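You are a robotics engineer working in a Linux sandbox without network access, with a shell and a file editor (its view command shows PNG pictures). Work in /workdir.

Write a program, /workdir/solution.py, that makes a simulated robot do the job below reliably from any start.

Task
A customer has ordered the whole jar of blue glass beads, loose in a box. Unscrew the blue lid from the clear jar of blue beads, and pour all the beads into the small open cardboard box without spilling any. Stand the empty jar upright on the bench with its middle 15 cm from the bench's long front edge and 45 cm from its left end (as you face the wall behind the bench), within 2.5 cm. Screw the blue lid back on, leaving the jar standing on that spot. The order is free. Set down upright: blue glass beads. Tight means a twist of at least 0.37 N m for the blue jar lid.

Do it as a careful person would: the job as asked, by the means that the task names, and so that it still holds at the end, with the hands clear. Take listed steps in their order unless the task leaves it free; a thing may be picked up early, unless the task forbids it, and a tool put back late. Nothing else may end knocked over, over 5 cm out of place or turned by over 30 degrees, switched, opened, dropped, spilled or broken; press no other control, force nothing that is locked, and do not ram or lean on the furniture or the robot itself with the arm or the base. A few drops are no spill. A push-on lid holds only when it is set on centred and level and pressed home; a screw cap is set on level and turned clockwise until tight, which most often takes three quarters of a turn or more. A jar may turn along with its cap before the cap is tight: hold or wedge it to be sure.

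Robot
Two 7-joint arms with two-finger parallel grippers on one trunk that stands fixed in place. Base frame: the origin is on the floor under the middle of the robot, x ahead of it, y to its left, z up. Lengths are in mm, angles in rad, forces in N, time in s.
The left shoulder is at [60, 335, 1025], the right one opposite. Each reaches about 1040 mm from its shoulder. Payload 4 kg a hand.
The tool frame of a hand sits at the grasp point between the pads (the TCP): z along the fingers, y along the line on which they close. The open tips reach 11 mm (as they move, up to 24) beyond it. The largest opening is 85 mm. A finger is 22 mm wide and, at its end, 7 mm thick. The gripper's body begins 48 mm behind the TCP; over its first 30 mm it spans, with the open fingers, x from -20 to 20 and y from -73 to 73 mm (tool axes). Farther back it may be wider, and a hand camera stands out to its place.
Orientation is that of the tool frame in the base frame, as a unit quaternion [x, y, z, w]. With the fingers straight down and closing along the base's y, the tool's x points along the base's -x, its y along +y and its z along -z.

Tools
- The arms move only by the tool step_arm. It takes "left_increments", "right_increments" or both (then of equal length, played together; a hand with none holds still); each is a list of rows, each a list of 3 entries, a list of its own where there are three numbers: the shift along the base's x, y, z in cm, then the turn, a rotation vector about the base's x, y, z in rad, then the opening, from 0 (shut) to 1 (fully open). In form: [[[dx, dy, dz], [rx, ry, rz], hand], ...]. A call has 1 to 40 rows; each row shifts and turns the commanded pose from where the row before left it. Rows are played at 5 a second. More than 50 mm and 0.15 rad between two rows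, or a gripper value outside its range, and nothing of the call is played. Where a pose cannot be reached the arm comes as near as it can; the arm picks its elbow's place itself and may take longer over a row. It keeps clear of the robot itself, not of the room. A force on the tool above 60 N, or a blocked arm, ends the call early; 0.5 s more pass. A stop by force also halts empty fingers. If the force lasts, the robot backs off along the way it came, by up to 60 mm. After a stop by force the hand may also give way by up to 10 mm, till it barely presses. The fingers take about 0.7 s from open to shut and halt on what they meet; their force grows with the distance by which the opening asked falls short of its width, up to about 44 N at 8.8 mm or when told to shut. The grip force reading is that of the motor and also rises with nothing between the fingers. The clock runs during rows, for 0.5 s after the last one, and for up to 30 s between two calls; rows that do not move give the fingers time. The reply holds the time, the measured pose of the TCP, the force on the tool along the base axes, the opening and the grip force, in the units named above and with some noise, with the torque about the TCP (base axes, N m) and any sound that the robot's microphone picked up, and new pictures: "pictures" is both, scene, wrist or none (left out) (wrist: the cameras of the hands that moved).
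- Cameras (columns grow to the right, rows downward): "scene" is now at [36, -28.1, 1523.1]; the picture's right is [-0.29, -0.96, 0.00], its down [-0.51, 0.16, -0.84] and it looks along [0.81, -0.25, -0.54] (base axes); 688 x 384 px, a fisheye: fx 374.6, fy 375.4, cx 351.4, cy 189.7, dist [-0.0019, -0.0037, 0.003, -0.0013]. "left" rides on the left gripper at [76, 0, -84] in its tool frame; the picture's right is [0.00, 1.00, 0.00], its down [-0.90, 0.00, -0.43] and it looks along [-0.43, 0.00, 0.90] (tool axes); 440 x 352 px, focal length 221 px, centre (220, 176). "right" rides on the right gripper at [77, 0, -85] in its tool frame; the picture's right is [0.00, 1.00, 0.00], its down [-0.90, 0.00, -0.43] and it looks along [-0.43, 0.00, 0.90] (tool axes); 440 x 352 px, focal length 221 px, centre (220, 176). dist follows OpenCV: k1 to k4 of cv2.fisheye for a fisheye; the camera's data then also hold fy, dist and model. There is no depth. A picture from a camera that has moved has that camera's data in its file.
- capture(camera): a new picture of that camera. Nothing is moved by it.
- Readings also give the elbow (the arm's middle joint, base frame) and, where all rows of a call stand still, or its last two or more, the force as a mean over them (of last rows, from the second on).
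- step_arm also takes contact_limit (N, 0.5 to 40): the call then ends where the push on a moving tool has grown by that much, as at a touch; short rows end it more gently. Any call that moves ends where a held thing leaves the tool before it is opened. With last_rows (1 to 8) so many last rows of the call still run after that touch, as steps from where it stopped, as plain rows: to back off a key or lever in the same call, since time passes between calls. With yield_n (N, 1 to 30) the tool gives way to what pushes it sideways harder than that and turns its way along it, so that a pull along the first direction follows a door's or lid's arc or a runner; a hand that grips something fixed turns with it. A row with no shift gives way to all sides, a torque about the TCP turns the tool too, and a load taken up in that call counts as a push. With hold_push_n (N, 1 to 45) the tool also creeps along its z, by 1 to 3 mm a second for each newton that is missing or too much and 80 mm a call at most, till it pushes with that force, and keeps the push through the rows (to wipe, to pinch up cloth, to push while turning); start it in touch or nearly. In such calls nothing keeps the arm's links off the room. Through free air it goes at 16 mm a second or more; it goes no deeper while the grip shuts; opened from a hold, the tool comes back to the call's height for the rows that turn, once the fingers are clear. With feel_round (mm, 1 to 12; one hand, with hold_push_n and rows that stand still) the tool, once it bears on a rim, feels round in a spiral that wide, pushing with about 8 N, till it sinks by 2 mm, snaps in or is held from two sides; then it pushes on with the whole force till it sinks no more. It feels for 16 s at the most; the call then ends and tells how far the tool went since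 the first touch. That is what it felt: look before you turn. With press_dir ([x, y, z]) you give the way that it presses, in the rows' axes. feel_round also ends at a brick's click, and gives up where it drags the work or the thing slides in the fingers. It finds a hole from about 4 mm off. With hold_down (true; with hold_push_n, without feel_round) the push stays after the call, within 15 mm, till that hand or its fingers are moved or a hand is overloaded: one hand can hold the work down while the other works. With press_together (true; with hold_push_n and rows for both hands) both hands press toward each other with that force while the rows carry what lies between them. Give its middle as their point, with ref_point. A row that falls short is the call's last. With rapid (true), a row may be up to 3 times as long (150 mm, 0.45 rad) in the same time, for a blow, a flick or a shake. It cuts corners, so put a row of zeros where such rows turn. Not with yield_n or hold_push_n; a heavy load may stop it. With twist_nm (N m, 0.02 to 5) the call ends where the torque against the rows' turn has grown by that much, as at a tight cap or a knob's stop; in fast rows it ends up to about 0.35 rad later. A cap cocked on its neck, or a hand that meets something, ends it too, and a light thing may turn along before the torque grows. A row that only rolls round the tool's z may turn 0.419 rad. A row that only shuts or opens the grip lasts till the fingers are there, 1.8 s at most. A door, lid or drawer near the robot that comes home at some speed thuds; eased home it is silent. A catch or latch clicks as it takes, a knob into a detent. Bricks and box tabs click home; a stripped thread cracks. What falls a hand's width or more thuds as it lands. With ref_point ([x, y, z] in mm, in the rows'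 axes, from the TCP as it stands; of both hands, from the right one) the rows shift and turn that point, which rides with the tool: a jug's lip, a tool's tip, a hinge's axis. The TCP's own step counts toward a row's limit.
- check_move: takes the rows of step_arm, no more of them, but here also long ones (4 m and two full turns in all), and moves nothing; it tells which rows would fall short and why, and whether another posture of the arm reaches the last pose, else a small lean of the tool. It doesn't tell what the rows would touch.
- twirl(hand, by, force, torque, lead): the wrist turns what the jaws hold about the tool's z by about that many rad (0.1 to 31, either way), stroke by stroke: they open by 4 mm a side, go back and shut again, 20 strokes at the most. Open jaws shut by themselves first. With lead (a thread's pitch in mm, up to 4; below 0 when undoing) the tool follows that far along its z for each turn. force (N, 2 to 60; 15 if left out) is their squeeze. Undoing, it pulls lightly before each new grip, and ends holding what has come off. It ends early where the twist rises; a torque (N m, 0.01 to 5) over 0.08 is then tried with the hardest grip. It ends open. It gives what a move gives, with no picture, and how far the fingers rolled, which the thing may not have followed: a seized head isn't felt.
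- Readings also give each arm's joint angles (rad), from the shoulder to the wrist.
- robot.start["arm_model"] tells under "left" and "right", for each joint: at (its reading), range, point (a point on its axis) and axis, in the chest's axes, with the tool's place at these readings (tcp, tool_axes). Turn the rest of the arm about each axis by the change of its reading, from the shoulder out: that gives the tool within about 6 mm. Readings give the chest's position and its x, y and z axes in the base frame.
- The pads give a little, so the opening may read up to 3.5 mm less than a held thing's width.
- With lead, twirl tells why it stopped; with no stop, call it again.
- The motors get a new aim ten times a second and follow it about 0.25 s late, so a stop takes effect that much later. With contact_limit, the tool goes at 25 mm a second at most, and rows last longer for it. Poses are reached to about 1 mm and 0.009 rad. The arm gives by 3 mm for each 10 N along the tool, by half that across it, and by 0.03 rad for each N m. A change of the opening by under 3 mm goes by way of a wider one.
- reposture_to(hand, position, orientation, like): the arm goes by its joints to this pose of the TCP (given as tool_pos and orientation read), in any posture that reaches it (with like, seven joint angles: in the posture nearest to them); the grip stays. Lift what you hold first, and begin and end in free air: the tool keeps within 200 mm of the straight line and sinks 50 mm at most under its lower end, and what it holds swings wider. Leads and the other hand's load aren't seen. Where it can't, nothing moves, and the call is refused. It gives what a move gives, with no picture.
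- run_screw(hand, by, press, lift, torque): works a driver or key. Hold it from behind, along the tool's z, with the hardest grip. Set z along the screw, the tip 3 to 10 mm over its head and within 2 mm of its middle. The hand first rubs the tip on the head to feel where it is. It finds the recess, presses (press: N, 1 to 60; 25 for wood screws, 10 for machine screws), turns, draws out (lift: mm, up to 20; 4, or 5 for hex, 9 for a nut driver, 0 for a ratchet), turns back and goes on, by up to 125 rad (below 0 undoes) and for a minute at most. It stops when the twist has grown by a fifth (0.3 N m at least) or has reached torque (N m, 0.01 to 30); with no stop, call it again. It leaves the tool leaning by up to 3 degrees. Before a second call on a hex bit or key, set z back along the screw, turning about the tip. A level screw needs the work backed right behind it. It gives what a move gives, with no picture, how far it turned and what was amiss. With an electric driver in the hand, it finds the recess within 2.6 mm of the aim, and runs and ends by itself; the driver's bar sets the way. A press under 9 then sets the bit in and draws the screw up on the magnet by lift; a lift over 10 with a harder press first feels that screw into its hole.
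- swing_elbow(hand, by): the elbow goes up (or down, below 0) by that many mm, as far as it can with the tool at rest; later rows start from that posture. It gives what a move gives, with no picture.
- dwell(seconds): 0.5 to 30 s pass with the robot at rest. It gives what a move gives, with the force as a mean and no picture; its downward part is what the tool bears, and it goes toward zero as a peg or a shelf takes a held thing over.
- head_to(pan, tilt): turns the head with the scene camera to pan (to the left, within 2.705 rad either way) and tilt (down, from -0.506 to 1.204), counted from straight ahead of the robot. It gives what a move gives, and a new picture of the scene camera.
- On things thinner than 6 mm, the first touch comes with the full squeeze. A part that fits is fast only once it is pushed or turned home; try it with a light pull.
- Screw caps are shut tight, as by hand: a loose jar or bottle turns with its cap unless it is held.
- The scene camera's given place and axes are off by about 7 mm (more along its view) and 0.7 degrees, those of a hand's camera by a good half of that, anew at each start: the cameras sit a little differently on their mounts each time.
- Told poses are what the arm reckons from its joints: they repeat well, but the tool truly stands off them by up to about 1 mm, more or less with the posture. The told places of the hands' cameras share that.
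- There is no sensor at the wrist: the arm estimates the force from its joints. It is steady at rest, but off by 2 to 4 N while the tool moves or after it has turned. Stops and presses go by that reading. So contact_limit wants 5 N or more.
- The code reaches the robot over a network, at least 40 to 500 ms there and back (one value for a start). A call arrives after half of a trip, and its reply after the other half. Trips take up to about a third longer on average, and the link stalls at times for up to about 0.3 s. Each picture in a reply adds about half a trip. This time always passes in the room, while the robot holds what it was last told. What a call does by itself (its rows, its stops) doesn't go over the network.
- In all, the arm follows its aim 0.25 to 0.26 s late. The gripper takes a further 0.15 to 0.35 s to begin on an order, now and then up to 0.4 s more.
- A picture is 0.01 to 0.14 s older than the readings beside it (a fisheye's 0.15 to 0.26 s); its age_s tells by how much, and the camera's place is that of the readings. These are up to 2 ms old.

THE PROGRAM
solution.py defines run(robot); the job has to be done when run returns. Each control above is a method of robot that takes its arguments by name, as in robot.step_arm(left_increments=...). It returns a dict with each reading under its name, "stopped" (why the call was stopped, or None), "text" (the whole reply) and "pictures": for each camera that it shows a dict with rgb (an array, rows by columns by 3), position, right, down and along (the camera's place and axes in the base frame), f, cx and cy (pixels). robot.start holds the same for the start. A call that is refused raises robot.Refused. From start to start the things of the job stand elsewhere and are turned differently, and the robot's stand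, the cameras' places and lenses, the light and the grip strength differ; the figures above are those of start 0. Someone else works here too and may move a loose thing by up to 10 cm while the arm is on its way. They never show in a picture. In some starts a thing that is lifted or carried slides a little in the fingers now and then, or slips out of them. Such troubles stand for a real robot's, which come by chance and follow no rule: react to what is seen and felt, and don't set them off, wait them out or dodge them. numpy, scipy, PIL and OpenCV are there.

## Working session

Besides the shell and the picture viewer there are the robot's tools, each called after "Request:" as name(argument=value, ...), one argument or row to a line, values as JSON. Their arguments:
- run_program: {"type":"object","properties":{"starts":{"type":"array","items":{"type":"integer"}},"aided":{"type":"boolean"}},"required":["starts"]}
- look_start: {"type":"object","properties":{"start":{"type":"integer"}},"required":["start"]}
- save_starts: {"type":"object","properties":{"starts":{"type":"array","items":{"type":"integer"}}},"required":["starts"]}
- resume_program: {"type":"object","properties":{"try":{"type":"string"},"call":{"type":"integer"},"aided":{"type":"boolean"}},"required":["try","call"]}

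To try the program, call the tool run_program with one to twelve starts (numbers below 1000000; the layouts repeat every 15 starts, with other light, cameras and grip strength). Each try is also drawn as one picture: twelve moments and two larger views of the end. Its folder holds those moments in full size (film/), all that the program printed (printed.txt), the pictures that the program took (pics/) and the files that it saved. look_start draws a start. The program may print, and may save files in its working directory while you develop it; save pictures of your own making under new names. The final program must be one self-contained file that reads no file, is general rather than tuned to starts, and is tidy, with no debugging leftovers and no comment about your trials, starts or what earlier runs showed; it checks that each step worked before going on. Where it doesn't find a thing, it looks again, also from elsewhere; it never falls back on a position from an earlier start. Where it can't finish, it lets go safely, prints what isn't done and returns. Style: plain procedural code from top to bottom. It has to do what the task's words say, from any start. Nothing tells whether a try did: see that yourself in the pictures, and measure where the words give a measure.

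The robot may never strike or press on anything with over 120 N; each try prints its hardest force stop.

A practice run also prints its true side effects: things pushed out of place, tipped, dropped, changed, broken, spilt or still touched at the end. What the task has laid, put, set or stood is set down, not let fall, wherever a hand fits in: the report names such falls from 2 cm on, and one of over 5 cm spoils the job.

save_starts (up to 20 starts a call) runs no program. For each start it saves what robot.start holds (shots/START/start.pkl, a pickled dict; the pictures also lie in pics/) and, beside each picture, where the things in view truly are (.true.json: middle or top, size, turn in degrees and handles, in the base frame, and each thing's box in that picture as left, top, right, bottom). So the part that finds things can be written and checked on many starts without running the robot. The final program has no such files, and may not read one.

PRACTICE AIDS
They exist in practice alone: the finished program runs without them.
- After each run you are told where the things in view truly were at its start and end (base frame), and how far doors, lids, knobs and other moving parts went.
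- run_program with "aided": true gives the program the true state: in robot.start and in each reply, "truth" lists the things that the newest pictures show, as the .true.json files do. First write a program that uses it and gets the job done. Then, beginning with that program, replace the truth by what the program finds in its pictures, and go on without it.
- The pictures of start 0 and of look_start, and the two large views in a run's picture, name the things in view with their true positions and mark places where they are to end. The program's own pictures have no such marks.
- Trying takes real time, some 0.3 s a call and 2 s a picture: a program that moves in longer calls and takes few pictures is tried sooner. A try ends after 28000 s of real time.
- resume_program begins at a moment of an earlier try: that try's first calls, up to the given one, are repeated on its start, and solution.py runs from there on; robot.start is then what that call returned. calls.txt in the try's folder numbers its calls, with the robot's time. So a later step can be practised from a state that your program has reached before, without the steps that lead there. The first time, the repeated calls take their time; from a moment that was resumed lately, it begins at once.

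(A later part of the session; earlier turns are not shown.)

Request:
run_program(
  starts=[15,17,18,20,21,22,23,24,26,27,28,29],
  aided=true,
)

```text
start 15: the program ran to its end; ended at 37 s after 20 calls; force stops 0; side effects: none; picture: runs/009_start15/film.png
truly, at the start (base frame, mm): blue bead jar middle [899.0, 114.0, 806.0], turned 11.0 degrees; gift box middle [802.0, -73.0, 775.0], turned 0.0 degrees; bench front strip top [830.0, -350.0, 760.0], turned -90.0 degrees
truly, at the end (base frame, mm): blue bead jar middle [899.0, 114.0, 806.0], turned 11.0 degrees; gift box middle [802.0, -73.0, 775.0], turned 0.0 degrees; blue jar lid middle [899.0, 114.0, 849.0], turned 11.0 degrees; wooden bead middle [972.0, -49.0, 769.0], turned -90.0 degrees; wooden bead middle [996.0, -12.0, 769.0], turned -90.0 degrees; wooden bead middle [993.0, -88.0, 769.0], turned -90.0 degrees; wooden bead middle [979.0, -129.0, 769.0], turned -90.0 degrees; bead stacking peg middle [1000.0, 55.0, 817.0], turned -90.0 degrees; snowflake spacer middle [1031.0, -115.0, 763.0], turned -123.0 degrees; grimy silver ring middle [1000.0, 150.0, 764.0], turned -90.0 degrees; findings box lid middle [1109.0, -25.0, 817.0], turned to 150.0 degrees (shut 0.0, open 150.0); grimy narrow bangle middle [1015.0, 230.0, 765.0], turned -90.0 degrees; measuring jug middle [1025.0, 480.0, 818.0], turned -110.0 degrees; spinner bowl middle [1120.0, 120.0, 802.0], turned to -0.0 degrees (shut 0.0, open 360.0); findings box middle [1116.0, -137.0, 773.0], turned -86.0 degrees; bead spinner middle [1120.0, 120.0, 768.0], turned -90.0 degrees
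truly, parts that move: cleaner start button slides from 0 (shut) to 2 (open) mm: -0 at the start, -0 to -0 on the way, -0 at the end; findings box lid turns from 0 (shut) to 150 (open) degrees: 150 at the start, 150 to 150 on the way, 150 at the end; spinner bowl turns from 0 (shut) to 360 (open) degrees: -0 at the start, -0 to -0 on the way, -0 at the end; cleaner lid turns from 0 (shut) to 105 (open) degrees: -0 at the start, -0 to -0 on the way, -0 at the end
#0 0.0 start   J[899, 114, 806]/11/0 B[802, -73, 775]/0/0
#1 7.4 reposture_to reposture  | l [540.3, 370.0, 1060.1] F[0.3, -3.5, -0.4] w85.3/0.1 J[899, 114, 806]/11/0 B[802, -73, 775]/0/0
#2 18.3 reposture_to reposture  | r [539.9, -129.6, 1060.5] F[-2.9, 4.9, -4.9] w85.3/0.1 J[899, 114, 806]/11/0 B[802, -73, 775]/0/0
#3 None capture look camera=left J[899, 114, 806]/11/0 B[802, -73, 775]/0/0
#4 None capture look camera=right J[899, 114, 806]/11/0 B[802, -73, 775]/0/0
#5 20.4 head_to  pan=0.0 tilt=0.75 J[899, 114, 806]/11/0 B[802, -73, 775]/0/0
#6 22.4 step_arm glide  | l [709.9, 489.7, 999.1] F[-1.2, -2.7, 0.5] w85.3/0.0 J[899, 114, 806]/11/0 L[899, 114, 849]/11/0 B[802, -73, 775]/0/0
#7 None capture look camera=left J[899, 114, 806]/11/0 L[899, 114, 849]/11/0 B[802, -73, 775]/0/0
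#8 24.9 step_arm glide  | r [677.0, -117.6, 951.8] F[-2.6, 4.2, -3.7] w85.3/0.1 J[899, 114, 806]/11/0 L[899, 114, 849]/11/0 B[802, -73, 775]/0/0
#9 None capture look camera=right J[899, 114, 806]/11/0 L[899, 114, 849]/11/0 B[802, -73, 775]/0/0
#10 27.4 step_arm glide  | r [798.9, 60.5, 899.5] F[-1.8, 6.2, -3.5] w85.3/0.0 J[899, 114, 806]/11/0 L[899, 114, 849]/11/0 B[802, -73, 775]/0/0
#11 None capture look camera=right J[899, 114, 806]/11/0 L[899, 114, 849]/11/0 B[802, -73, 775]/0/0
#12 29.0 step_arm glide  | r [845.7, 85.5, 840.1] F[-2.8, 5.0, -4.9] w85.3/0.1 J[899, 114, 806]/11/0 L[899, 114, 849]/11/0 B[802, -73, 775]/0/0
#13 None capture look camera=right J[899, 114, 806]/11/0 L[899, 114, 849]/11/0 B[802, -73, 775]/0/0
#14 30.4 step_arm glide  | r [871.9, 98.5, 822.2] F[-1.7, 5.8, -2.8] w85.3/0.1 J[899, 114, 806]/11/0 L[899, 114, 849]/11/0 B[802, -73, 775]/0/0
#15 None capture look camera=right J[899, 114, 806]/11/0 L[899, 114, 849]/11/0 B[802, -73, 775]/0/0
#16 32.5 step_arm glide  | r [799.1, 60.7, 925.1] F[-2.2, 5.6, -3.5] w85.3/0.0 J[899, 114, 806]/11/0 L[899, 114, 849]/11/0 B[802, -73, 775]/0/0
#17 34.7 step_arm glide  | r [761.1, -24.5, 867.5] F[-2.1, 5.2, -3.5] w55.1/0.0 J[899, 114, 806]/11/0 L[899, 114, 849]/11/0 B[802, -73, 775]/0/0
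#18 None capture look camera=right J[899, 114, 806]/11/0 L[899, 114, 849]/11/0 B[802, -73, 775]/0/0
#19 36.5 step_arm glide  | r [766.7, -12.9, 862.6] F[-1.5, 5.5, -2.3] w55.1/0.1 J[899, 114, 806]/11/0 L[899, 114, 849]/11/0 B[802, -73, 775]/0/0
#20 None capture look camera=right J[899, 114, 806]/11/0 L[899, 114, 849]/11/0 B[802, -73, 775]/0/0

start 17: the program ran to its end; ended at 32 s after 20 calls; force stops 0; side effects: none; picture: runs/009_start17/film.png
truly, at the start (base frame, mm): blue bead jar middle [796.0, 72.0, 806.0], turned -74.0 degrees; gift box middle [674.0, -153.0, 775.0], turned 108.0 degrees
truly, at the end (base frame, mm): blue bead jar middle [796.0, 72.0, 806.0], turned -74.0 degrees; gift box middle [674.0, -153.0, 775.0], turned 108.0 degrees; bench front strip top [730.0, -400.0, 760.0], turned -90.0 degrees; blue jar lid middle [796.0, 72.0, 849.0], turned -74.0 degrees; wooden bead middle [872.0, -99.0, 769.0], turned -90.0 degrees; wooden bead middle [879.0, -179.0, 769.0], turned -90.0 degrees; wooden bead middle [893.0, -138.0, 769.0], turned -90.0 degrees; wooden bead middle [896.0, -62.0, 769.0], turned -90.0 degrees; bead stacking peg middle [900.0, 5.0, 817.0], turned -90.0 degrees; grimy silver ring middle [900.0, 100.0, 764.0], turned -90.0 degrees; measuring jug middle [925.0, 430.0, 818.0], turned -110.0 degrees; findings box lid middle [1009.0, -75.0, 817.0], turned to 150.0 degrees (shut 0.0, open 150.0); grimy narrow bangle middle [915.0, 180.0, 765.0], turned -90.0 degrees; findings box middle [1016.0, -187.0, 773.0], turned -86.0 degrees; spinner bowl middle [1020.0, 70.0, 802.0], turned to -0.0 degrees (shut 0.0, open 360.0); bead spinner middle [1020.0, 70.0, 768.0], turned -90.0 degrees
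truly, parts that move: cleaner start button slides from 0 (shut) to 2 (open) mm: -0 at the start, -0 to -0 on the way, -0 at the end; findings box lid turns from 0 (shut) to 150 (open) degrees: 150 at the start, 150 to 150 on the way, 150 at the end; spinner bowl turns from 0 (shut) to 360 (open) degrees: -0 at the start, -0 to -0 on the way, -0 at the end; cleaner lid turns from 0 (shut) to 105 (open) degrees: -0 at the start, -0 to -0 on the way, -0 at the end
re_to reposture  | l [539.9, 370.7, 1059.8] F[-0.1, 7.7, 3.4] w85.1/0.1 J[796, 72, 806]/-74/0 L[796, 72, 849]/-74/0 B[674, -153, 775]/108/0
#2 17.5 reposture_to reposture  | r [540.1, -130.0, 1060.0] F[4.9, -3.2, -4.4] w85.1/0.0 J[796, 72, 806]/-74/0 L[796, 72, 849]/-74/0 B[674, -153, 775]/108/0
#3 None capture look camera=left J[796, 72, 806]/-74/0 L[796, 72, 849]/-74/0 B[674, -153, 775]/108/0
#4 None capture look camera=right J[796, 72, 806]/-74/0 L[796, 72, 849]/-74/0 B[674, -153, 775]/108/0
#5 19.0 head_to  pan=0.0 tilt=0.75 J[796, 72, 806]/-74/0 L[796, 72, 849]/-74/0 B[674, -153, 775]/108/0
#6 20.4 step_arm glide  | l [609.8, 440.3, 999.8] F[-1.7, 8.0, 2.9] w85.1/0.0 J[796, 72, 806]/-74/0 L[796, 72, 849]/-74/0 B[674, -153, 775]/108/0
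#7 None capture look camera=left J[796, 72, 806]/-74/0 L[796, 72, 849]/-74/0 B[674, -153, 775]/108/0
#8 22.3 step_arm glide  | r [546.8, -190.5, 950.9] F[4.6, -2.6, -4.6] w85.1/0.0 J[796, 72, 806]/-74/0 L[796, 72, 849]/-74/0 B[674, -153, 775]/108/0
#9 None capture look camera=right J[796, 72, 806]/-74/0 L[796, 72, 849]/-74/0 B[674, -153, 775]/108/0
#10 24.6 step_arm glide  | r [697.2, 17.4, 899.7] F[4.3, -3.2, -3.2] w85.1/0.1 J[796, 72, 806]/-74/0 L[796, 72, 849]/-74/0 B[674, -153, 775]/108/0
#11 None capture look camera=right J[796, 72, 806]/-74/0 L[796, 72, 849]/-74/0 B[674, -153, 775]/108/0
#12 25.9 step_arm glide  | r [743.0, 42.5, 839.8] F[3.9, -2.5, -4.3] w85.1/0.1 J[796, 72, 806]/-74/0 L[796, 72, 849]/-74/0 B[674, -153, 775]/108/0
#13 None capture look camera=right J[796, 72, 806]/-74/0 L[796, 72, 849]/-74/0 B[674, -153, 775]/108/0
#14 27.0 step_arm glide  | r [769.3, 57.5, 822.4] F[3.1, -2.0, -3.0] w85.1/0.0 J[796, 72, 806]/-74/0 L[796, 72, 849]/-74/0 B[674, -153, 775]/108/0
#15 None capture look camera=right J[796, 72, 806]/-74/0 L[796, 72, 849]/-74/0 B[674, -153, 775]/108/0
#16 28.6 step_arm glide  | r [698.0, 17.1, 924.8] F[5.5, -1.9, -2.7] w85.1/0.0 J[796, 72, 806]/-74/0 L[796, 72, 849]/-74/0 B[674, -153, 775]/108/0
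#17 30.6 step_arm glide  | r [635.6, -102.1, 867.3] F[4.6, -1.3, -2.9] w55.2/0.1 J[796, 72, 806]/-74/0 L[796, 72, 849]/-74/0 B[674, -153, 775]/108/0
#18 None capture look camera=right J[796, 72, 806]/-74/0 L[796, 72, 849]/-74/0 B[674, -153, 775]/108/0
#19 32.1 step_arm glide  | r [641.7, -91.6, 863.2] F[3.4, -3.2, -4.1] w55.2/0.0 J[796, 72, 806]/-74/0 L[796, 72, 849]/-74/0 B[674, -153, 775]/108/0
#20 None capture look camera=right J[796, 72, 806]/-74/0 L[796, 72, 849]/-74/0 B[674, -153, 775]/108/0

start 18: the program ran to its end; ended at 34 s after 20 calls; force stops 0; side effects: none; picture: runs/009_start18/film.png
truly, at the start (base frame, mm): blue bead jar middle [767.0, 12.0, 806.0], turned -12.0 degrees; gift box middle [787.0, -217.0, 775.0], turned -121.0 degrees; bench front strip top [730.0, -400.0, 760.0], turned -90.0 degrees
truly, at the end (base frame, mm): blue bead jar middle [767.0, 12.0, 806.0], turned -12.0 degrees; gift box middle [787.0, -217.0, 775.0], turned -121.0 degrees; wooden bead middle [879.0, -179.0, 769.0], turned -90.0 degrees; wooden bead middle [872.0, -99.0, 769.0], turned -90.0 degrees; wooden bead middle [893.0, -138.0, 769.0], turned -90.0 degrees; blue jar lid middle [767.0, 12.0, 849.0], turned -12.0 degrees; wooden bead middle [896.0, -62.0, 769.0], turned -90.0 degrees; bead stacking peg middle [900.0, 5.0, 817.0], turned -90.0 degrees; large silver bead middle [907.0, -305.0, 768.0], turned 40.0 degrees; large silver bead middle [909.0, -317.0, 768.0], turned 10.0 degrees; findings box lid middle [1009.0, -75.0, 817.0], turned to 150.0 degrees (shut 0.0, open 150.0); snowflake spacer middle [954.0, -315.0, 763.0], turned -15.0 degrees; findings box middle [1016.0, -187.0, 773.0], turned -86.0 degrees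; snowflake spacer middle [974.0, -304.0, 763.0], turned -39.0 degrees; snowflake spacer middle [987.0, -301.0, 763.0], turned -41.0 degrees; grimy silver ring middle [900.0, 100.0, 764.0], turned -90.0 degrees
truly, parts that move: cleaner start button slides from 0 (shut) to 2 (open) mm: -0 at the start, -0 to -0 on the way, -0 at the end; findings box lid turns from 0 (shut) to 150 (open) degrees: 150 at the start, 150 to 150 on the way, 150 at the end; spinner bowl turns from 0 (shut) to 360 (open) degrees: -0 at the start, -0 to -0 on the way, -0 at the end
ure  | l [540.1, 370.0, 1060.0] F[-3.2, -0.8, -3.6] w85.1/0.0 J[767, 12, 806]/-12/0 B[787, -217, 775]/-121/0
#2 18.1 reposture_to reposture  | r [540.1, -129.8, 1059.5] F[-1.8, -2.5, 0.4] w85.1/0.0 J[767, 12, 806]/-12/0 L[767, 12, 849]/-12/0 B[787, -217, 775]/-121/0
#3 None capture look camera=left J[767, 12, 806]/-12/0 L[767, 12, 849]/-12/0 B[787, -217, 775]/-121/0
#4 None capture look camera=right J[767, 12, 806]/-12/0 L[767, 12, 849]/-12/0 B[787, -217, 775]/-121/0
#5 19.8 head_to  pan=0.0 tilt=0.75 J[767, 12, 806]/-12/0 L[767, 12, 849]/-12/0 B[787, -217, 775]/-121/0
#6 21.2 step_arm glide  | l [609.9, 440.0, 999.5] F[-1.6, 0.0, -2.7] w85.1/0.1 J[767, 12, 806]/-12/0 L[767, 12, 849]/-12/0 B[787, -217, 775]/-121/0
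#7 None capture look camera=left J[767, 12, 806]/-12/0 L[767, 12, 849]/-12/0 B[787, -217, 775]/-121/0
#8 23.5 step_arm glide  | r [656.6, -238.3, 951.1] F[-3.4, -3.0, -0.5] w85.1/0.2 J[767, 12, 806]/-12/0 L[767, 12, 849]/-12/0 B[787, -217, 775]/-121/0
#9 None capture look camera=right J[767, 12, 806]/-12/0 L[767, 12, 849]/-12/0 B[787, -217, 775]/-121/0
#10 25.8 step_arm glide  | r [666.2, -37.3, 899.6] F[-2.5, -2.8, -1.7] w85.1/0.1 J[767, 12, 806]/-12/0 L[767, 12, 849]/-12/0 B[787, -217, 775]/-121/0
#11 None capture look camera=right J[767, 12, 806]/-12/0 L[767, 12, 849]/-12/0 B[787, -217, 775]/-121/0
#12 27.1 step_arm glide  | r [712.9, -15.0, 840.1] F[-2.8, -2.4, -1.4] w85.1/0.1 J[767, 12, 806]/-12/0 L[767, 12, 849]/-12/0 B[787, -217, 775]/-121/0
#13 None capture look camera=right J[767, 12, 806]/-12/0 L[767, 12, 849]/-12/0 B[787, -217, 775]/-121/0
#14 28.4 step_arm glide  | r [739.8, -1.3, 822.9] F[-0.9, -2.2, -0.4] w85.1/0.0 J[767, 12, 806]/-12/0 L[767, 12, 849]/-12/0 B[787, -217, 775]/-121/0
#15 None capture look camera=right J[767, 12, 806]/-12/0 L[767, 12, 849]/-12/0 B[787, -217, 775]/-121/0
#16 30.1 step_arm glide  | r [665.9, -37.9, 924.6] F[-0.4, -1.5, -0.8] w85.1/0.1 J[767, 12, 806]/-12/0 L[767, 12, 849]/-12/0 B[787, -217, 775]/-121/0
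#17 32.1 step_arm glide  | r [755.8, -161.0, 867.2] F[-2.2, -1.2, -1.2] w55.3/0.1 J[767, 12, 806]/-12/0 L[767, 12, 849]/-12/0 B[787, -217, 775]/-121/0
#18 None capture look camera=right J[767, 12, 806]/-12/0 L[767, 12, 849]/-12/0 B[787, -217, 775]/-121/0
#19 33.8 step_arm glide  | r [763.4, -150.9, 862.9] F[-2.3, -2.2, -1.5] w55.3/0.1 J[767, 12, 806]/-12/0 L[767, 12, 849]/-12/0 B[787, -217, 775]/-121/0
#20 None capture look camera=right J[767, 12, 806]/-12/0 L[767, 12, 849]/-12/0 B[787, -217, 775]/-121/0

start 20: the program ran to its end; ended at 37 s after 20 calls; force stops 0; side effects: none; picture: runs/009_start20/film.png
truly, at the start (base frame, mm): blue bead jar middle [825.0, 177.0, 806.0], turned -179.0 degrees; gift box middle [736.0, -253.0, 775.0], turned -160.0 degrees; bench front strip top [780.0, -300.0, 760.0], turned -90.0 degrees; blue jar lid middle [825.0, 177.0, 849.0], turned -179.0 degrees
truly, at the end (base frame, mm): blue bead jar middle [825.0, 177.0, 806.0], turned -179.0 degrees; gift box middle [736.0, -253.0, 775.0], turned -160.0 degrees; bench front strip top [780.0, -300.0, 760.0], turned -90.0 degrees; wooden bead middle [929.0, -79.0, 769.0], turned -90.0 degrees; large silver bead middle [957.0, -205.0, 768.0], turned 40.0 degrees; large silver bead middle [959.0, -217.0, 768.0], turned 10.0 degrees; large silver bead middle [961.0, -230.0, 768.0], turned -169.0 degrees; large silver bead middle [962.0, -242.0, 768.0], turned -158.0 degrees; large silver bead middle [963.0, -254.0, 768.0], turned -10.0 degrees; large silver bead middle [966.0, -265.0, 768.0], turned -82.0 degrees; oval silver bead middle [964.0, -280.0, 767.0], turned -162.0 degrees; wooden bead middle [943.0, -38.0, 769.0], turned -90.0 degrees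; large silver bead middle [969.0, -294.0, 768.0], turned -87.0 degrees; wooden bead middle [922.0, 1.0, 769.0], turned -90.0 degrees; large silver bead middle [970.0, -306.0, 768.0], turned -156.0 degrees; large silver bead middle [972.0, -318.0, 768.0], turned -164.0 degrees
truly, parts that move: cleaner start button slides from 0 (shut) to 2 (open) mm: -0 at the start, -0 to -0 on the way, -0 at the end; findings box lid turns from 0 (shut) to 150 (open) degrees: 150 at the start, 150 to 150 on the way, 150 at the end; spinner bowl turns from 0 (shut) to 360 (open) degrees: -0 at the start, -0 to -0 on the way, -0 at the end; cleaner lid turns from 0 (shut) to 105 (open) degrees: -0 at the start, -0 to -0 on the way, -0 at the end
posture_to reposture  | l [539.6, 369.5, 1059.8] F[0.3, -1.1, -1.3] w85.2/0.1 J[825, 177, 806]/-179/0 L[825, 177, 849]/-179/0 B[736, -253, 775]/-160/0
#2 18.8 reposture_to reposture  | r [540.0, -129.9, 1059.5] F[4.0, 2.3, 1.0] w85.2/0.1 J[825, 177, 806]/-179/0 L[825, 177, 849]/-179/0 B[736, -253, 775]/-160/0
#3 None capture look camera=left J[825, 177, 806]/-179/0 L[825, 177, 849]/-179/0 B[736, -253, 775]/-160/0
#4 None capture look camera=right J[825, 177, 806]/-179/0 L[825, 177, 849]/-179/0 B[736, -253, 775]/-160/0
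#5 20.6 head_to  pan=0.0 tilt=0.75 J[825, 177, 806]/-179/0 L[825, 177, 849]/-179/0 B[736, -253, 775]/-160/0
#6 22.7 step_arm glide  | l [660.1, 539.8, 999.5] F[0.1, 0.0, -0.9] w85.2/0.1 J[825, 177, 806]/-179/0 L[825, 177, 849]/-179/0 B[736, -253, 775]/-160/0
#7 None capture look camera=left J[825, 177, 806]/-179/0 L[825, 177, 849]/-179/0 B[736, -253, 775]/-160/0
#8 25.0 step_arm glide  | r [604.6, -268.8, 950.7] F[5.2, 3.5, 1.1] w85.2/0.0 J[825, 177, 806]/-179/0 L[825, 177, 849]/-179/0 B[736, -253, 775]/-160/0
#9 None capture look camera=right J[825, 177, 806]/-179/0 B[736, -253, 775]/-160/0
#10 28.3 step_arm glide  | r [731.0, 113.8, 899.5] F[6.7, 1.5, 0.4] w85.2/0.1 J[825, 177, 806]/-179/0 L[825, 177, 849]/-179/0 B[736, -253, 775]/-160/0
#11 None capture look camera=right J[825, 177, 806]/-179/0 L[825, 177, 849]/-179/0 B[736, -253, 775]/-160/0
#12 29.7 step_arm glide  | r [774.2, 142.2, 839.7] F[5.0, 2.8, 1.2] w85.2/0.0 J[825, 177, 806]/-179/0 L[825, 177, 849]/-179/0 B[736, -253, 775]/-160/0
#13 None capture look camera=right J[825, 177, 806]/-179/0 L[825, 177, 849]/-179/0 B[736, -253, 775]/-160/0
#14 31.0 step_arm glide  | r [799.2, 159.5, 822.3] F[3.9, 2.1, 0.5] w85.2/0.0 J[825, 177, 806]/-179/0 L[825, 177, 849]/-179/0 B[736, -253, 775]/-160/0
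#15 None capture look camera=right J[825, 177, 806]/-179/0 L[825, 177, 849]/-179/0 B[736, -253, 775]/-160/0
#16 32.8 step_arm glide  | r [730.7, 114.2, 924.8] F[5.9, 3.3, 0.3] w85.2/0.1 J[825, 177, 806]/-179/0 L[825, 177, 849]/-179/0 B[736, -253, 775]/-160/0
#17 35.4 step_arm glide  | r [706.0, -197.3, 867.4] F[6.7, 4.2, -0.3] w55.2/0.0 J[825, 177, 806]/-179/0 L[825, 177, 849]/-179/0 B[736, -253, 775]/-160/0
#18 None capture look camera=right J[825, 177, 806]/-179/0 B[736, -253, 775]/-160/0
#19 37.0 step_arm glide  | r [714.0, -186.8, 863.2] F[5.5, 3.2, 1.7] w55.2/0.2 J[825, 177, 806]/-179/0 B[736, -253, 775]/-160/0
#20 None capture look camera=right J[825, 177, 806]/-179/0 B[736, -253, 775]/-160/0

start 21: the program ran to its end; ended at 38 s after 20 calls; force stops 0; side effects: none; picture: runs/009_start21/film.png
truly, at the start (base frame, mm): blue bead jar middle [719.0, 147.0, 806.0], turned -36.0 degrees; gift box middle [762.0, -266.0, 775.0], turned 8.0 degrees; bench front strip top [780.0, -300.0, 760.0], turned -90.0 degrees; blue jar lid middle [719.0, 147.0, 849.0], turned -36.0 degrees
truly, at the end (base frame, mm): blue bead jar middle [719.0, 147.0, 806.0], turned -36.0 degrees; gift box middle [762.0, -266.0, 775.0], turned 8.0 degrees; bench front strip top [780.0, -300.0, 760.0], turned -90.0 degrees; large silver bead middle [957.0, -205.0, 768.0], turned 40.0 degrees; large silver bead middle [959.0, -217.0, 768.0], turned 10.0 degrees; large silver bead middle [961.0, -230.0, 768.0], turned -169.0 degrees; wooden bead middle [929.0, -79.0, 769.0], turned -90.0 degrees; large silver bead middle [962.0, -242.0, 768.0], turned -158.0 degrees; large silver bead middle [963.0, -254.0, 768.0], turned -10.0 degrees; large silver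 bead middle [966.0, -265.0, 768.0], turned -82.0 degrees; oval silver bead middle [964.0, -280.0, 767.0], turned -162.0 degrees; large silver bead middle [969.0, -294.0, 768.0], turned -87.0 degrees; large silver bead middle [970.0, -306.0, 768.0], turned -156.0 degrees; wooden bead middle [943.0, -38.0, 769.0], turned -90.0 degrees; large silver bead middle [972.0, -318.0, 768.0], turned -164.0 degrees; large silver bead middle [971.0, -330.0, 768.0], turned -90.0 degrees
truly, parts that move: cleaner start button slides from 0 (shut) to 2 (open) mm: -0 at the start, -0 to -0 on the way, -0 at the end; findings box lid turns from 0 (shut) to 150 (open) degrees: 150 at the start, 150 to 150 on the way, 150 at the end; spinner bowl turns from 0 (shut) to 360 (open) degrees: -0 at the start, -0 to -0 on the way, -0 at the end
19, 147, 806]/-36/0 L[719, 147, 849]/-36/0 B[762, -266, 775]/8/0
#1 6.9 reposture_to reposture  | l [540.3, 369.7, 1060.3] F[0.0, -5.9, -0.6] w85.3/0.0 J[719, 147, 806]/-36/0 L[719, 147, 849]/-36/0 B[762, -266, 775]/8/0
#2 17.7 reposture_to reposture  | r [540.0, -129.9, 1060.3] F[-0.4, -8.9, -0.8] w85.3/0.1 J[719, 147, 806]/-36/0 L[719, 147, 849]/-36/0 B[762, -266, 775]/8/0
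#3 None capture look camera=left J[719, 147, 806]/-36/0 L[719, 147, 849]/-36/0 B[762, -266, 775]/8/0
#4 None capture look camera=right J[719, 147, 806]/-36/0 L[719, 147, 849]/-36/0 B[762, -266, 775]/8/0
#5 19.9 head_to  pan=0.0 tilt=0.75 J[719, 147, 806]/-36/0 L[719, 147, 849]/-36/0 B[762, -266, 775]/8/0
#6 22.1 step_arm glide  | l [659.7, 539.9, 999.9] F[-0.7, -4.5, -0.5] w85.3/0.1 J[719, 147, 806]/-36/0 L[719, 147, 849]/-36/0 B[762, -266, 775]/8/0
#7 None capture look camera=left J[719, 147, 806]/-36/0 L[719, 147, 849]/-36/0 B[762, -266, 775]/8/0
#8 24.7 step_arm glide  | r [630.1, -279.0, 951.3] F[-0.7, -8.3, 0.1] w85.3/0.1 J[719, 147, 806]/-36/0 L[719, 147, 849]/-36/0 B[762, -266, 775]/8/0
#9 None capture look camera=right J[719, 147, 806]/-36/0 B[762, -266, 775]/8/0
#10 28.1 step_arm glide  | r [628.5, 80.7, 899.1] F[-0.6, -9.4, -0.6] w85.3/0.0 J[719, 147, 806]/-36/0 L[719, 147, 849]/-36/0 B[762, -266, 775]/8/0
#11 None capture look camera=right J[719, 147, 806]/-36/0 L[719, 147, 849]/-36/0 B[762, -266, 775]/8/0
#12 29.8 step_arm glide  | r [670.6, 111.3, 839.2] F[-2.0, -11.2, 0.0] w85.3/0.0 J[719, 147, 806]/-36/0 L[719, 147, 849]/-36/0 B[762, -266, 775]/8/0
#13 None capture look camera=right J[719, 147, 806]/-36/0 L[719, 147, 849]/-36/0 B[762, -266, 775]/8/0
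#14 31.2 step_arm glide  | r [695.3, 128.7, 822.6] F[-0.5, -9.1, -0.9] w85.3/0.1 J[719, 147, 806]/-36/0 L[719, 147, 849]/-36/0 B[762, -266, 775]/8/0
#15 None capture look camera=right J[719, 147, 806]/-36/0 L[719, 147, 849]/-36/0 B[762, -266, 775]/8/0
#16 33.2 step_arm glide  | r [628.6, 79.4, 924.9] F[-0.6, -9.4, -0.4] w85.3/0.0 J[719, 147, 806]/-36/0 L[719, 147, 849]/-36/0 B[762, -266, 775]/8/0
#17 35.9 step_arm glide  | r [734.8, -209.3, 867.1] F[-2.3, -11.5, -0.1] w55.2/0.1 J[719, 147, 806]/-36/0 L[719, 147, 849]/-36/0 B[762, -266, 775]/8/0
#18 None capture look camera=right J[719, 147, 806]/-36/0 B[762, -266, 775]/8/0
#19 37.7 step_arm glide  | r [742.8, -199.2, 862.8] F[-1.6, -8.9, 1.7] w55.2/0.1 J[719, 147, 806]/-36/0 B[762, -266, 775]/8/0
#20 None capture look camera=right J[719, 147, 806]/-36/0 B[762, -266, 775]/8/0

start 22: the program ran to its end; ended at 39 s after 20 calls; force stops 0; side effects: none; picture: runs/009_start22/film.png
truly, at the start (base frame, mm): blue bead jar middle [826.0, 228.0, 806.0], turned 85.0 degrees; gift box middle [835.0, -169.0, 775.0], turned -144.0 degrees; bench front strip top [830.0, -300.0, 760.0], turned -90.0 degrees; blue jar lid middle [826.0, 228.0, 849.0], turned 85.0 degrees
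truly, at the end (base frame, mm): blue bead jar middle [826.0, 228.0, 806.0], turned 85.0 degrees; gift box middle [835.0, -169.0, 775.0], turned -144.0 degrees; wooden bead middle [979.0, -79.0, 769.0], turned -90.0 degrees; wooden bead middle [972.0, 1.0, 769.0], turned -90.0 degrees; wooden bead middle [993.0, -38.0, 769.0], turned -90.0 degrees; large silver bead middle [1007.0, -205.0, 768.0], turned 40.0 degrees; large silver bead middle [1009.0, -217.0, 768.0], turned 10.0 degrees; wooden bead middle [996.0, 38.0, 769.0], turned -90.0 degrees; large silver bead middle [1011.0, -230.0, 768.0], turned -169.0 degrees; large silver bead middle [1012.0, -242.0, 768.0], turned -158.0 degrees; large silver bead middle [1013.0, -254.0, 768.0], turned -10.0 degrees; bead stacking peg middle [1000.0, 105.0, 817.0], turned -90.0 degrees; findings box middle [1116.0, -86.0, 773.0], turned -86.0 degrees; findings box lid middle [1109.0, 26.0, 817.0], turned to 150.0 degrees (shut 0.0, open 150.0); blue jar lid middle [826.0, 228.0, 849.0], turned 85.0 degrees; felt bead mat middle [1091.0, -293.0, 761.0], turned -90.0 degrees
truly, parts that move: cleaner start button slides from 0 (shut) to 2 (open) mm: -0 at the start, -0 to -0 on the way, -0 at the end; spinner bowl turns from 0 (shut) to 360 (open) degrees: -0 at the start, -0 to -0 on the way, -0 at the end; findings box lid turns from 0 (shut) to 150 (open) degrees: 150 at the start, 150 to 150 on the way, 150 at the end; cleaner lid turns from 0 (shut) to 105 (open) degrees: -0 at the start, -0 to -0 on the way, -0 at the end
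5]/-144/0
#1 7.3 reposture_to reposture  | l [540.2, 369.6, 1060.2] F[-1.1, -0.7, -0.6] w85.2/0.1 J[826, 228, 806]/85/0 L[826, 228, 849]/85/0 B[835, -169, 775]/-144/0
#2 18.2 reposture_to reposture  | r [540.2, -130.4, 1059.8] F[1.2, 1.8, 3.3] w85.2/0.1 J[826, 228, 806]/85/0 L[826, 228, 849]/85/0 B[835, -169, 775]/-144/0
#3 None capture look camera=left J[826, 228, 806]/85/0 L[826, 228, 849]/85/0 B[835, -169, 775]/-144/0
#4 None capture look camera=right J[826, 228, 806]/85/0 L[826, 228, 849]/85/0 B[835, -169, 775]/-144/0
#5 20.4 head_to  pan=0.0 tilt=0.75 J[826, 228, 806]/85/0 L[826, 228, 849]/85/0 B[835, -169, 775]/-144/0
#6 22.8 step_arm glide  | l [709.6, 540.2, 1000.5] F[-1.2, -1.4, -0.5] w85.2/0.1 J[826, 228, 806]/85/0 L[826, 228, 849]/85/0 B[835, -169, 775]/-144/0
#7 None capture look camera=left J[826, 228, 806]/85/0 L[826, 228, 849]/85/0 B[835, -169, 775]/-144/0
#8 25.4 step_arm glide  | r [705.7, -197.0, 951.5] F[-0.7, 0.4, 3.2] w85.2/0.1 J[826, 228, 806]/85/0 L[826, 228, 849]/85/0 B[835, -169, 775]/-144/0
#9 None capture look camera=right J[826, 228, 806]/85/0 L[826, 228, 849]/85/0 B[835, -169, 775]/-144/0
#10 28.8 step_arm glide  | r [735.0, 161.4, 899.2] F[-1.2, 0.3, 3.9] w85.2/0.1 J[826, 228, 806]/85/0 L[826, 228, 849]/85/0 B[835, -169, 775]/-144/0
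#11 None capture look camera=right J[826, 228, 806]/85/0 L[826, 228, 849]/85/0 B[835, -169, 775]/-144/0
#12 30.4 step_arm glide  | r [777.5, 192.0, 839.7] F[-1.6, 0.8, 3.9] w85.2/0.0 J[826, 228, 806]/85/0 L[826, 228, 849]/85/0 B[835, -169, 775]/-144/0
#13 None capture look camera=right J[826, 228, 806]/85/0 L[826, 228, 849]/85/0 B[835, -169, 775]/-144/0
#14 31.9 step_arm glide  | r [801.9, 210.3, 822.5] F[1.8, 0.7, 4.6] w85.2/0.2 J[826, 228, 806]/85/0 L[826, 228, 849]/85/0 B[835, -169, 775]/-144/0
#15 None capture look camera=right J[826, 228, 806]/85/0 L[826, 228, 849]/85/0 B[835, -169, 775]/-144/0
#16 34.0 step_arm glide  | r [735.8, 161.0, 924.6] F[-0.6, 0.4, 4.6] w85.2/0.0 J[826, 228, 806]/85/0 L[826, 228, 849]/85/0 B[835, -169, 775]/-144/0
#17 36.6 step_arm glide  | r [801.2, -114.9, 867.6] F[-0.6, 1.0, 5.0] w55.2/0.0 J[826, 228, 806]/85/0 L[826, 228, 849]/85/0 B[835, -169, 775]/-144/0
#18 None capture look camera=right J[826, 228, 806]/85/0 B[835, -169, 775]/-144/0
#19 38.5 step_arm glide  | r [808.3, -104.2, 862.8] F[-0.8, 0.5, 5.1] w55.2/0.1 J[826, 228, 806]/85/0 B[835, -169, 775]/-144/0
#20 None capture look camera=right J[826, 228, 806]/85/0 L[826, 228, 849]/85/0 B[835, -169, 775]/-144/0

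start 23: the program ran to its end; ended at 35 s after 20 calls; force stops 0; side effects: none; picture: runs/009_start23/film.png
truly, at the start (base frame, mm): blue bead jar middle [734.0, 77.0, 806.0], turned 52.0 degrees; gift box middle [751.0, -148.0, 775.0], turned -163.0 degrees; bench front strip top [780.0, -350.0, 760.0], turned -90.0 degrees; blue jar lid middle [734.0, 77.0, 849.0], turned 52.0 degrees
truly, at the end (base frame, mm): blue bead jar middle [734.0, 77.0, 806.0], turned 52.0 degrees; gift box middle [751.0, -148.0, 775.0], turned -163.0 degrees; blue jar lid middle [734.0, 77.0, 849.0], turned 52.0 degrees; wooden bead middle [922.0, -49.0, 769.0], turned -90.0 degrees; wooden bead middle [929.0, -129.0, 769.0], turned -90.0 degrees; wooden bead middle [943.0, -88.0, 769.0], turned -90.0 degrees; wooden bead middle [946.0, -12.0, 769.0], turned -90.0 degrees; bead stacking peg middle [950.0, 55.0, 817.0], turned -90.0 degrees; grimy silver ring middle [950.0, 150.0, 764.0], turned -90.0 degrees; findings box lid middle [1059.0, -24.0, 817.0], turned to 150.0 degrees (shut 0.0, open 150.0); findings box middle [1066.0, -136.0, 773.0], turned -86.0 degrees; measuring jug middle [975.0, 480.0, 818.0], turned -110.0 degrees; spinner bowl middle [1070.0, 120.0, 802.0], turned to -0.0 degrees (shut 0.0, open 360.0); grimy narrow bangle middle [965.0, 230.0, 765.0], turned -90.0 degrees; bead spinner middle [1070.0, 120.0, 768.0], turned -90.0 degrees; felt bead mat middle [1041.0, -343.0, 761.0], turned -90.0 degrees
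truly, parts that move: cleaner start button slides from 0 (shut) to 2 (open) mm: -0 at the start, -0 to -0 on the way, -0 at the end; findings box lid turns from 0 (shut) to 150 (open) degrees: 150 at the start, 150 to 150 on the way, 150 at the end; spinner bowl turns from 0 (shut) to 360 (open) degrees: -0 at the start, -0 to -0 on the way, -0 at the end
 775]/-163/0
#1 7.6 reposture_to reposture  | l [540.3, 370.3, 1060.3] F[-5.0, 0.0, -0.6] w85.3/0.1 J[734, 77, 806]/52/0 L[734, 77, 849]/52/0 B[751, -148, 775]/-163/0
#2 18.3 reposture_to reposture  | r [539.7, -129.8, 1060.3] F[-0.1, 1.3, 1.3] w85.3/0.1 J[734, 77, 806]/52/0 L[734, 77, 849]/52/0 B[751, -148, 775]/-163/0
#3 None capture look camera=left J[734, 77, 806]/52/0 L[734, 77, 849]/52/0 B[751, -148, 775]/-163/0
#4 None capture look camera=right J[734, 77, 806]/52/0 L[734, 77, 849]/52/0 B[751, -148, 775]/-163/0
#5 20.2 head_to  pan=0.0 tilt=0.75 J[734, 77, 806]/52/0 L[734, 77, 849]/52/0 B[751, -148, 775]/-163/0
#6 22.0 step_arm glide  | l [659.6, 490.2, 999.6] F[-4.9, 0.8, 0.7] w85.3/0.0 J[734, 77, 806]/52/0 L[734, 77, 849]/52/0 B[751, -148, 775]/-163/0
#7 None capture look camera=left J[734, 77, 806]/52/0 L[734, 77, 849]/52/0 B[751, -148, 775]/-163/0
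#8 24.3 step_arm glide  | r [623.7, -182.7, 950.6] F[1.4, 2.5, 2.1] w85.3/0.0 J[734, 77, 806]/52/0 L[734, 77, 849]/52/0 B[751, -148, 775]/-163/0
#9 None capture look camera=right J[734, 77, 806]/52/0 L[734, 77, 849]/52/0 B[751, -148, 775]/-163/0
#10 26.7 step_arm glide  | r [637.3, 19.1, 899.6] F[-0.9, 3.3, 0.9] w85.3/0.2 J[734, 77, 806]/52/0 L[734, 77, 849]/52/0 B[751, -148, 775]/-163/0
#11 None capture look camera=right J[734, 77, 806]/52/0 L[734, 77, 849]/52/0 B[751, -148, 775]/-163/0
#12 28.2 step_arm glide  | r [682.2, 45.7, 840.1] F[-0.8, 4.1, 0.9] w85.3/0.1 J[734, 77, 806]/52/0 L[734, 77, 849]/52/0 B[751, -148, 775]/-163/0
#13 None capture look camera=right J[734, 77, 806]/52/0 L[734, 77, 849]/52/0 B[751, -148, 775]/-163/0
#14 29.4 step_arm glide  | r [707.7, 62.2, 822.6] F[-0.9, 2.8, -0.2] w85.3/0.0 J[734, 77, 806]/52/0 L[734, 77, 849]/52/0 B[751, -148, 775]/-163/0
#15 None capture look camera=right J[734, 77, 806]/52/0 L[734, 77, 849]/52/0 B[751, -148, 775]/-163/0
#16 31.3 step_arm glide  | r [636.8, 18.5, 925.1] F[-1.3, 2.4, 0.8] w85.3/0.0 J[734, 77, 806]/52/0 L[734, 77, 849]/52/0 B[751, -148, 775]/-163/0
#17 33.3 step_arm glide  | r [714.2, -95.3, 866.9] F[-0.1, 4.3, 2.1] w55.1/0.1 J[734, 77, 806]/52/0 L[734, 77, 849]/52/0 B[751, -148, 775]/-163/0
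#18 None capture look camera=right J[734, 77, 806]/52/0 L[734, 77, 849]/52/0 B[751, -148, 775]/-163/0
#19 35.0 step_arm glide  | r [719.6, -84.1, 862.7] F[-0.9, 4.1, -0.5] w55.1/0.0 J[734, 77, 806]/52/0 L[734, 77, 849]/52/0 B[751, -148, 775]/-163/0
#20 None capture look camera=right J[734, 77, 806]/52/0 L[734, 77, 849]/52/0 B[751, -148, 775]/-163/0

start 24: the program ran to its end; ended at 33 s after 20 calls; force stops 0; side effects: none; picture: runs/009_start24/film.png
truly, at the start (base frame, mm): blue bead jar middle [697.0, 94.0, 806.0], turned 173.0 degrees; gift box middle [727.0, -96.0, 775.0], turned -113.0 degrees; bench front strip top [730.0, -400.0, 760.0], turned -90.0 degrees; blue jar lid middle [697.0, 94.0, 849.0], turned 173.0 degrees
truly, at the end (base frame, mm): blue bead jar middle [697.0, 94.0, 806.0], turned 173.0 degrees; gift box middle [727.0, -96.0, 775.0], turned -113.0 degrees; bench front strip top [730.0, -400.0, 760.0], turned -90.0 degrees; blue jar lid middle [697.0, 94.0, 849.0], turned 173.0 degrees; wooden bead middle [872.0, -99.0, 769.0], turned -90.0 degrees; wooden bead middle [896.0, -62.0, 769.0], turned -90.0 degrees; bead stacking peg middle [900.0, 5.0, 817.0], turned -90.0 degrees; wooden bead middle [893.0, -138.0, 769.0], turned -90.0 degrees; grimy silver ring middle [900.0, 100.0, 764.0], turned -90.0 degrees; snowflake spacer middle [935.0, -145.0, 763.0], turned 23.0 degrees; findings box lid middle [1009.0, -75.0, 817.0], turned to 150.0 degrees (shut 0.0, open 150.0); grimy narrow bangle middle [915.0, 180.0, 765.0], turned -90.0 degrees; spinner bowl middle [1020.0, 70.0, 802.0], turned to -0.0 degrees (shut 0.0, open 360.0); bead spinner middle [1020.0, 70.0, 768.0], turned -90.0 degrees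; measuring jug middle [925.0, 430.0, 818.0], turned -110.0 degrees; findings box middle [1016.0, -187.0, 773.0], turned -86.0 degrees
truly, parts that move: cleaner start button slides from 0 (shut) to 2 (open) mm: -0 at the start, -0 to -0 on the way, -0 at the end; findings box lid turns from 0 (shut) to 150 (open) degrees: 150 at the start, 150 to 150 on the way, 150 at the end; spinner bowl turns from 0 (shut) to 360 (open) degrees: -0 at the start, -0 to -0 on the way, -0 at the end
1 7.2 reposture_to reposture  | l [540.1, 369.8, 1060.0] F[4.5, 0.7, -2.4] w85.3/0.0 J[697, 94, 806]/173/0 L[697, 94, 849]/173/0 B[727, -96, 775]/-113/0
#2 17.7 reposture_to reposture  | r [540.3, -129.8, 1060.0] F[-0.3, 5.9, 5.8] w85.3/0.1 J[697, 94, 806]/173/0 L[697, 94, 849]/173/0 B[727, -96, 775]/-113/0
#3 None capture look camera=left J[697, 94, 806]/173/0 L[697, 94, 849]/173/0 B[727, -96, 775]/-113/0
#4 None capture look camera=right J[697, 94, 806]/173/0 L[697, 94, 849]/173/0 B[727, -96, 775]/-113/0
#5 19.4 head_to  pan=0.0 tilt=0.75 J[697, 94, 806]/173/0 L[697, 94, 849]/173/0 B[727, -96, 775]/-113/0
#6 20.8 step_arm glide  | l [610.0, 440.4, 999.5] F[3.5, 1.4, -0.6] w85.3/0.0 J[697, 94, 806]/173/0 L[697, 94, 849]/173/0 B[727, -96, 775]/-113/0
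#7 None capture look camera=left J[697, 94, 806]/173/0 L[697, 94, 849]/173/0 B[727, -96, 775]/-113/0
#8 22.8 step_arm glide  | r [601.8, -141.3, 951.1] F[-0.6, 5.7, 5.0] w85.3/0.0 J[697, 94, 806]/173/0 L[697, 94, 849]/173/0 B[727, -96, 775]/-113/0
#9 None capture look camera=right J[697, 94, 806]/173/0 L[697, 94, 849]/173/0 B[727, -96, 775]/-113/0
#10 24.9 step_arm glide  | r [603.3, 30.6, 899.8] F[2.2, 6.5, 4.1] w85.3/0.0 J[697, 94, 806]/173/0 L[697, 94, 849]/173/0 B[727, -96, 775]/-113/0
#11 None capture look camera=right J[697, 94, 806]/173/0 L[697, 94, 849]/173/0 B[727, -96, 775]/-113/0
#12 26.2 step_arm glide  | r [646.6, 60.0, 839.7] F[1.3, 4.1, 4.5] w85.3/0.1 J[697, 94, 806]/173/0 L[697, 94, 849]/173/0 B[727, -96, 775]/-113/0
#13 None capture look camera=right J[697, 94, 806]/173/0 L[697, 94, 849]/173/0 B[727, -96, 775]/-113/0
#14 27.2 step_arm glide  | r [671.5, 76.9, 823.0] F[0.9, 4.6, 4.4] w85.3/0.1 J[697, 94, 806]/173/0 L[697, 94, 849]/173/0 B[727, -96, 775]/-113/0
#15 None capture look camera=right J[697, 94, 806]/173/0 L[697, 94, 849]/173/0 B[727, -96, 775]/-113/0
#16 28.9 step_arm glide  | r [603.1, 30.5, 925.4] F[0.3, 5.4, 3.6] w85.3/0.0 J[697, 94, 806]/173/0 L[697, 94, 849]/173/0 B[727, -96, 775]/-113/0
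#17 30.9 step_arm glide  | r [685.6, -47.6, 867.0] F[-0.2, 5.1, 4.8] w55.1/0.1 J[697, 94, 806]/173/0 L[697, 94, 849]/173/0 B[727, -96, 775]/-113/0
#18 None capture look camera=right J[697, 94, 806]/173/0 L[697, 94, 849]/173/0 B[727, -96, 775]/-113/0
#19 32.4 step_arm glide  | r [690.8, -36.1, 862.8] F[-0.3, 3.6, 3.2] w55.1/0.1 J[697, 94, 806]/173/0 L[697, 94, 849]/173/0 B[727, -96, 775]/-113/0
#20 None capture look camera=right J[697, 94, 806]/173/0 L[697, 94, 849]/173/0 B[727, -96, 775]/-113/0

start 26: the program ran to its end; ended at 38 s after 20 calls; force stops 0; side effects: none; picture: runs/009_start26/film.png
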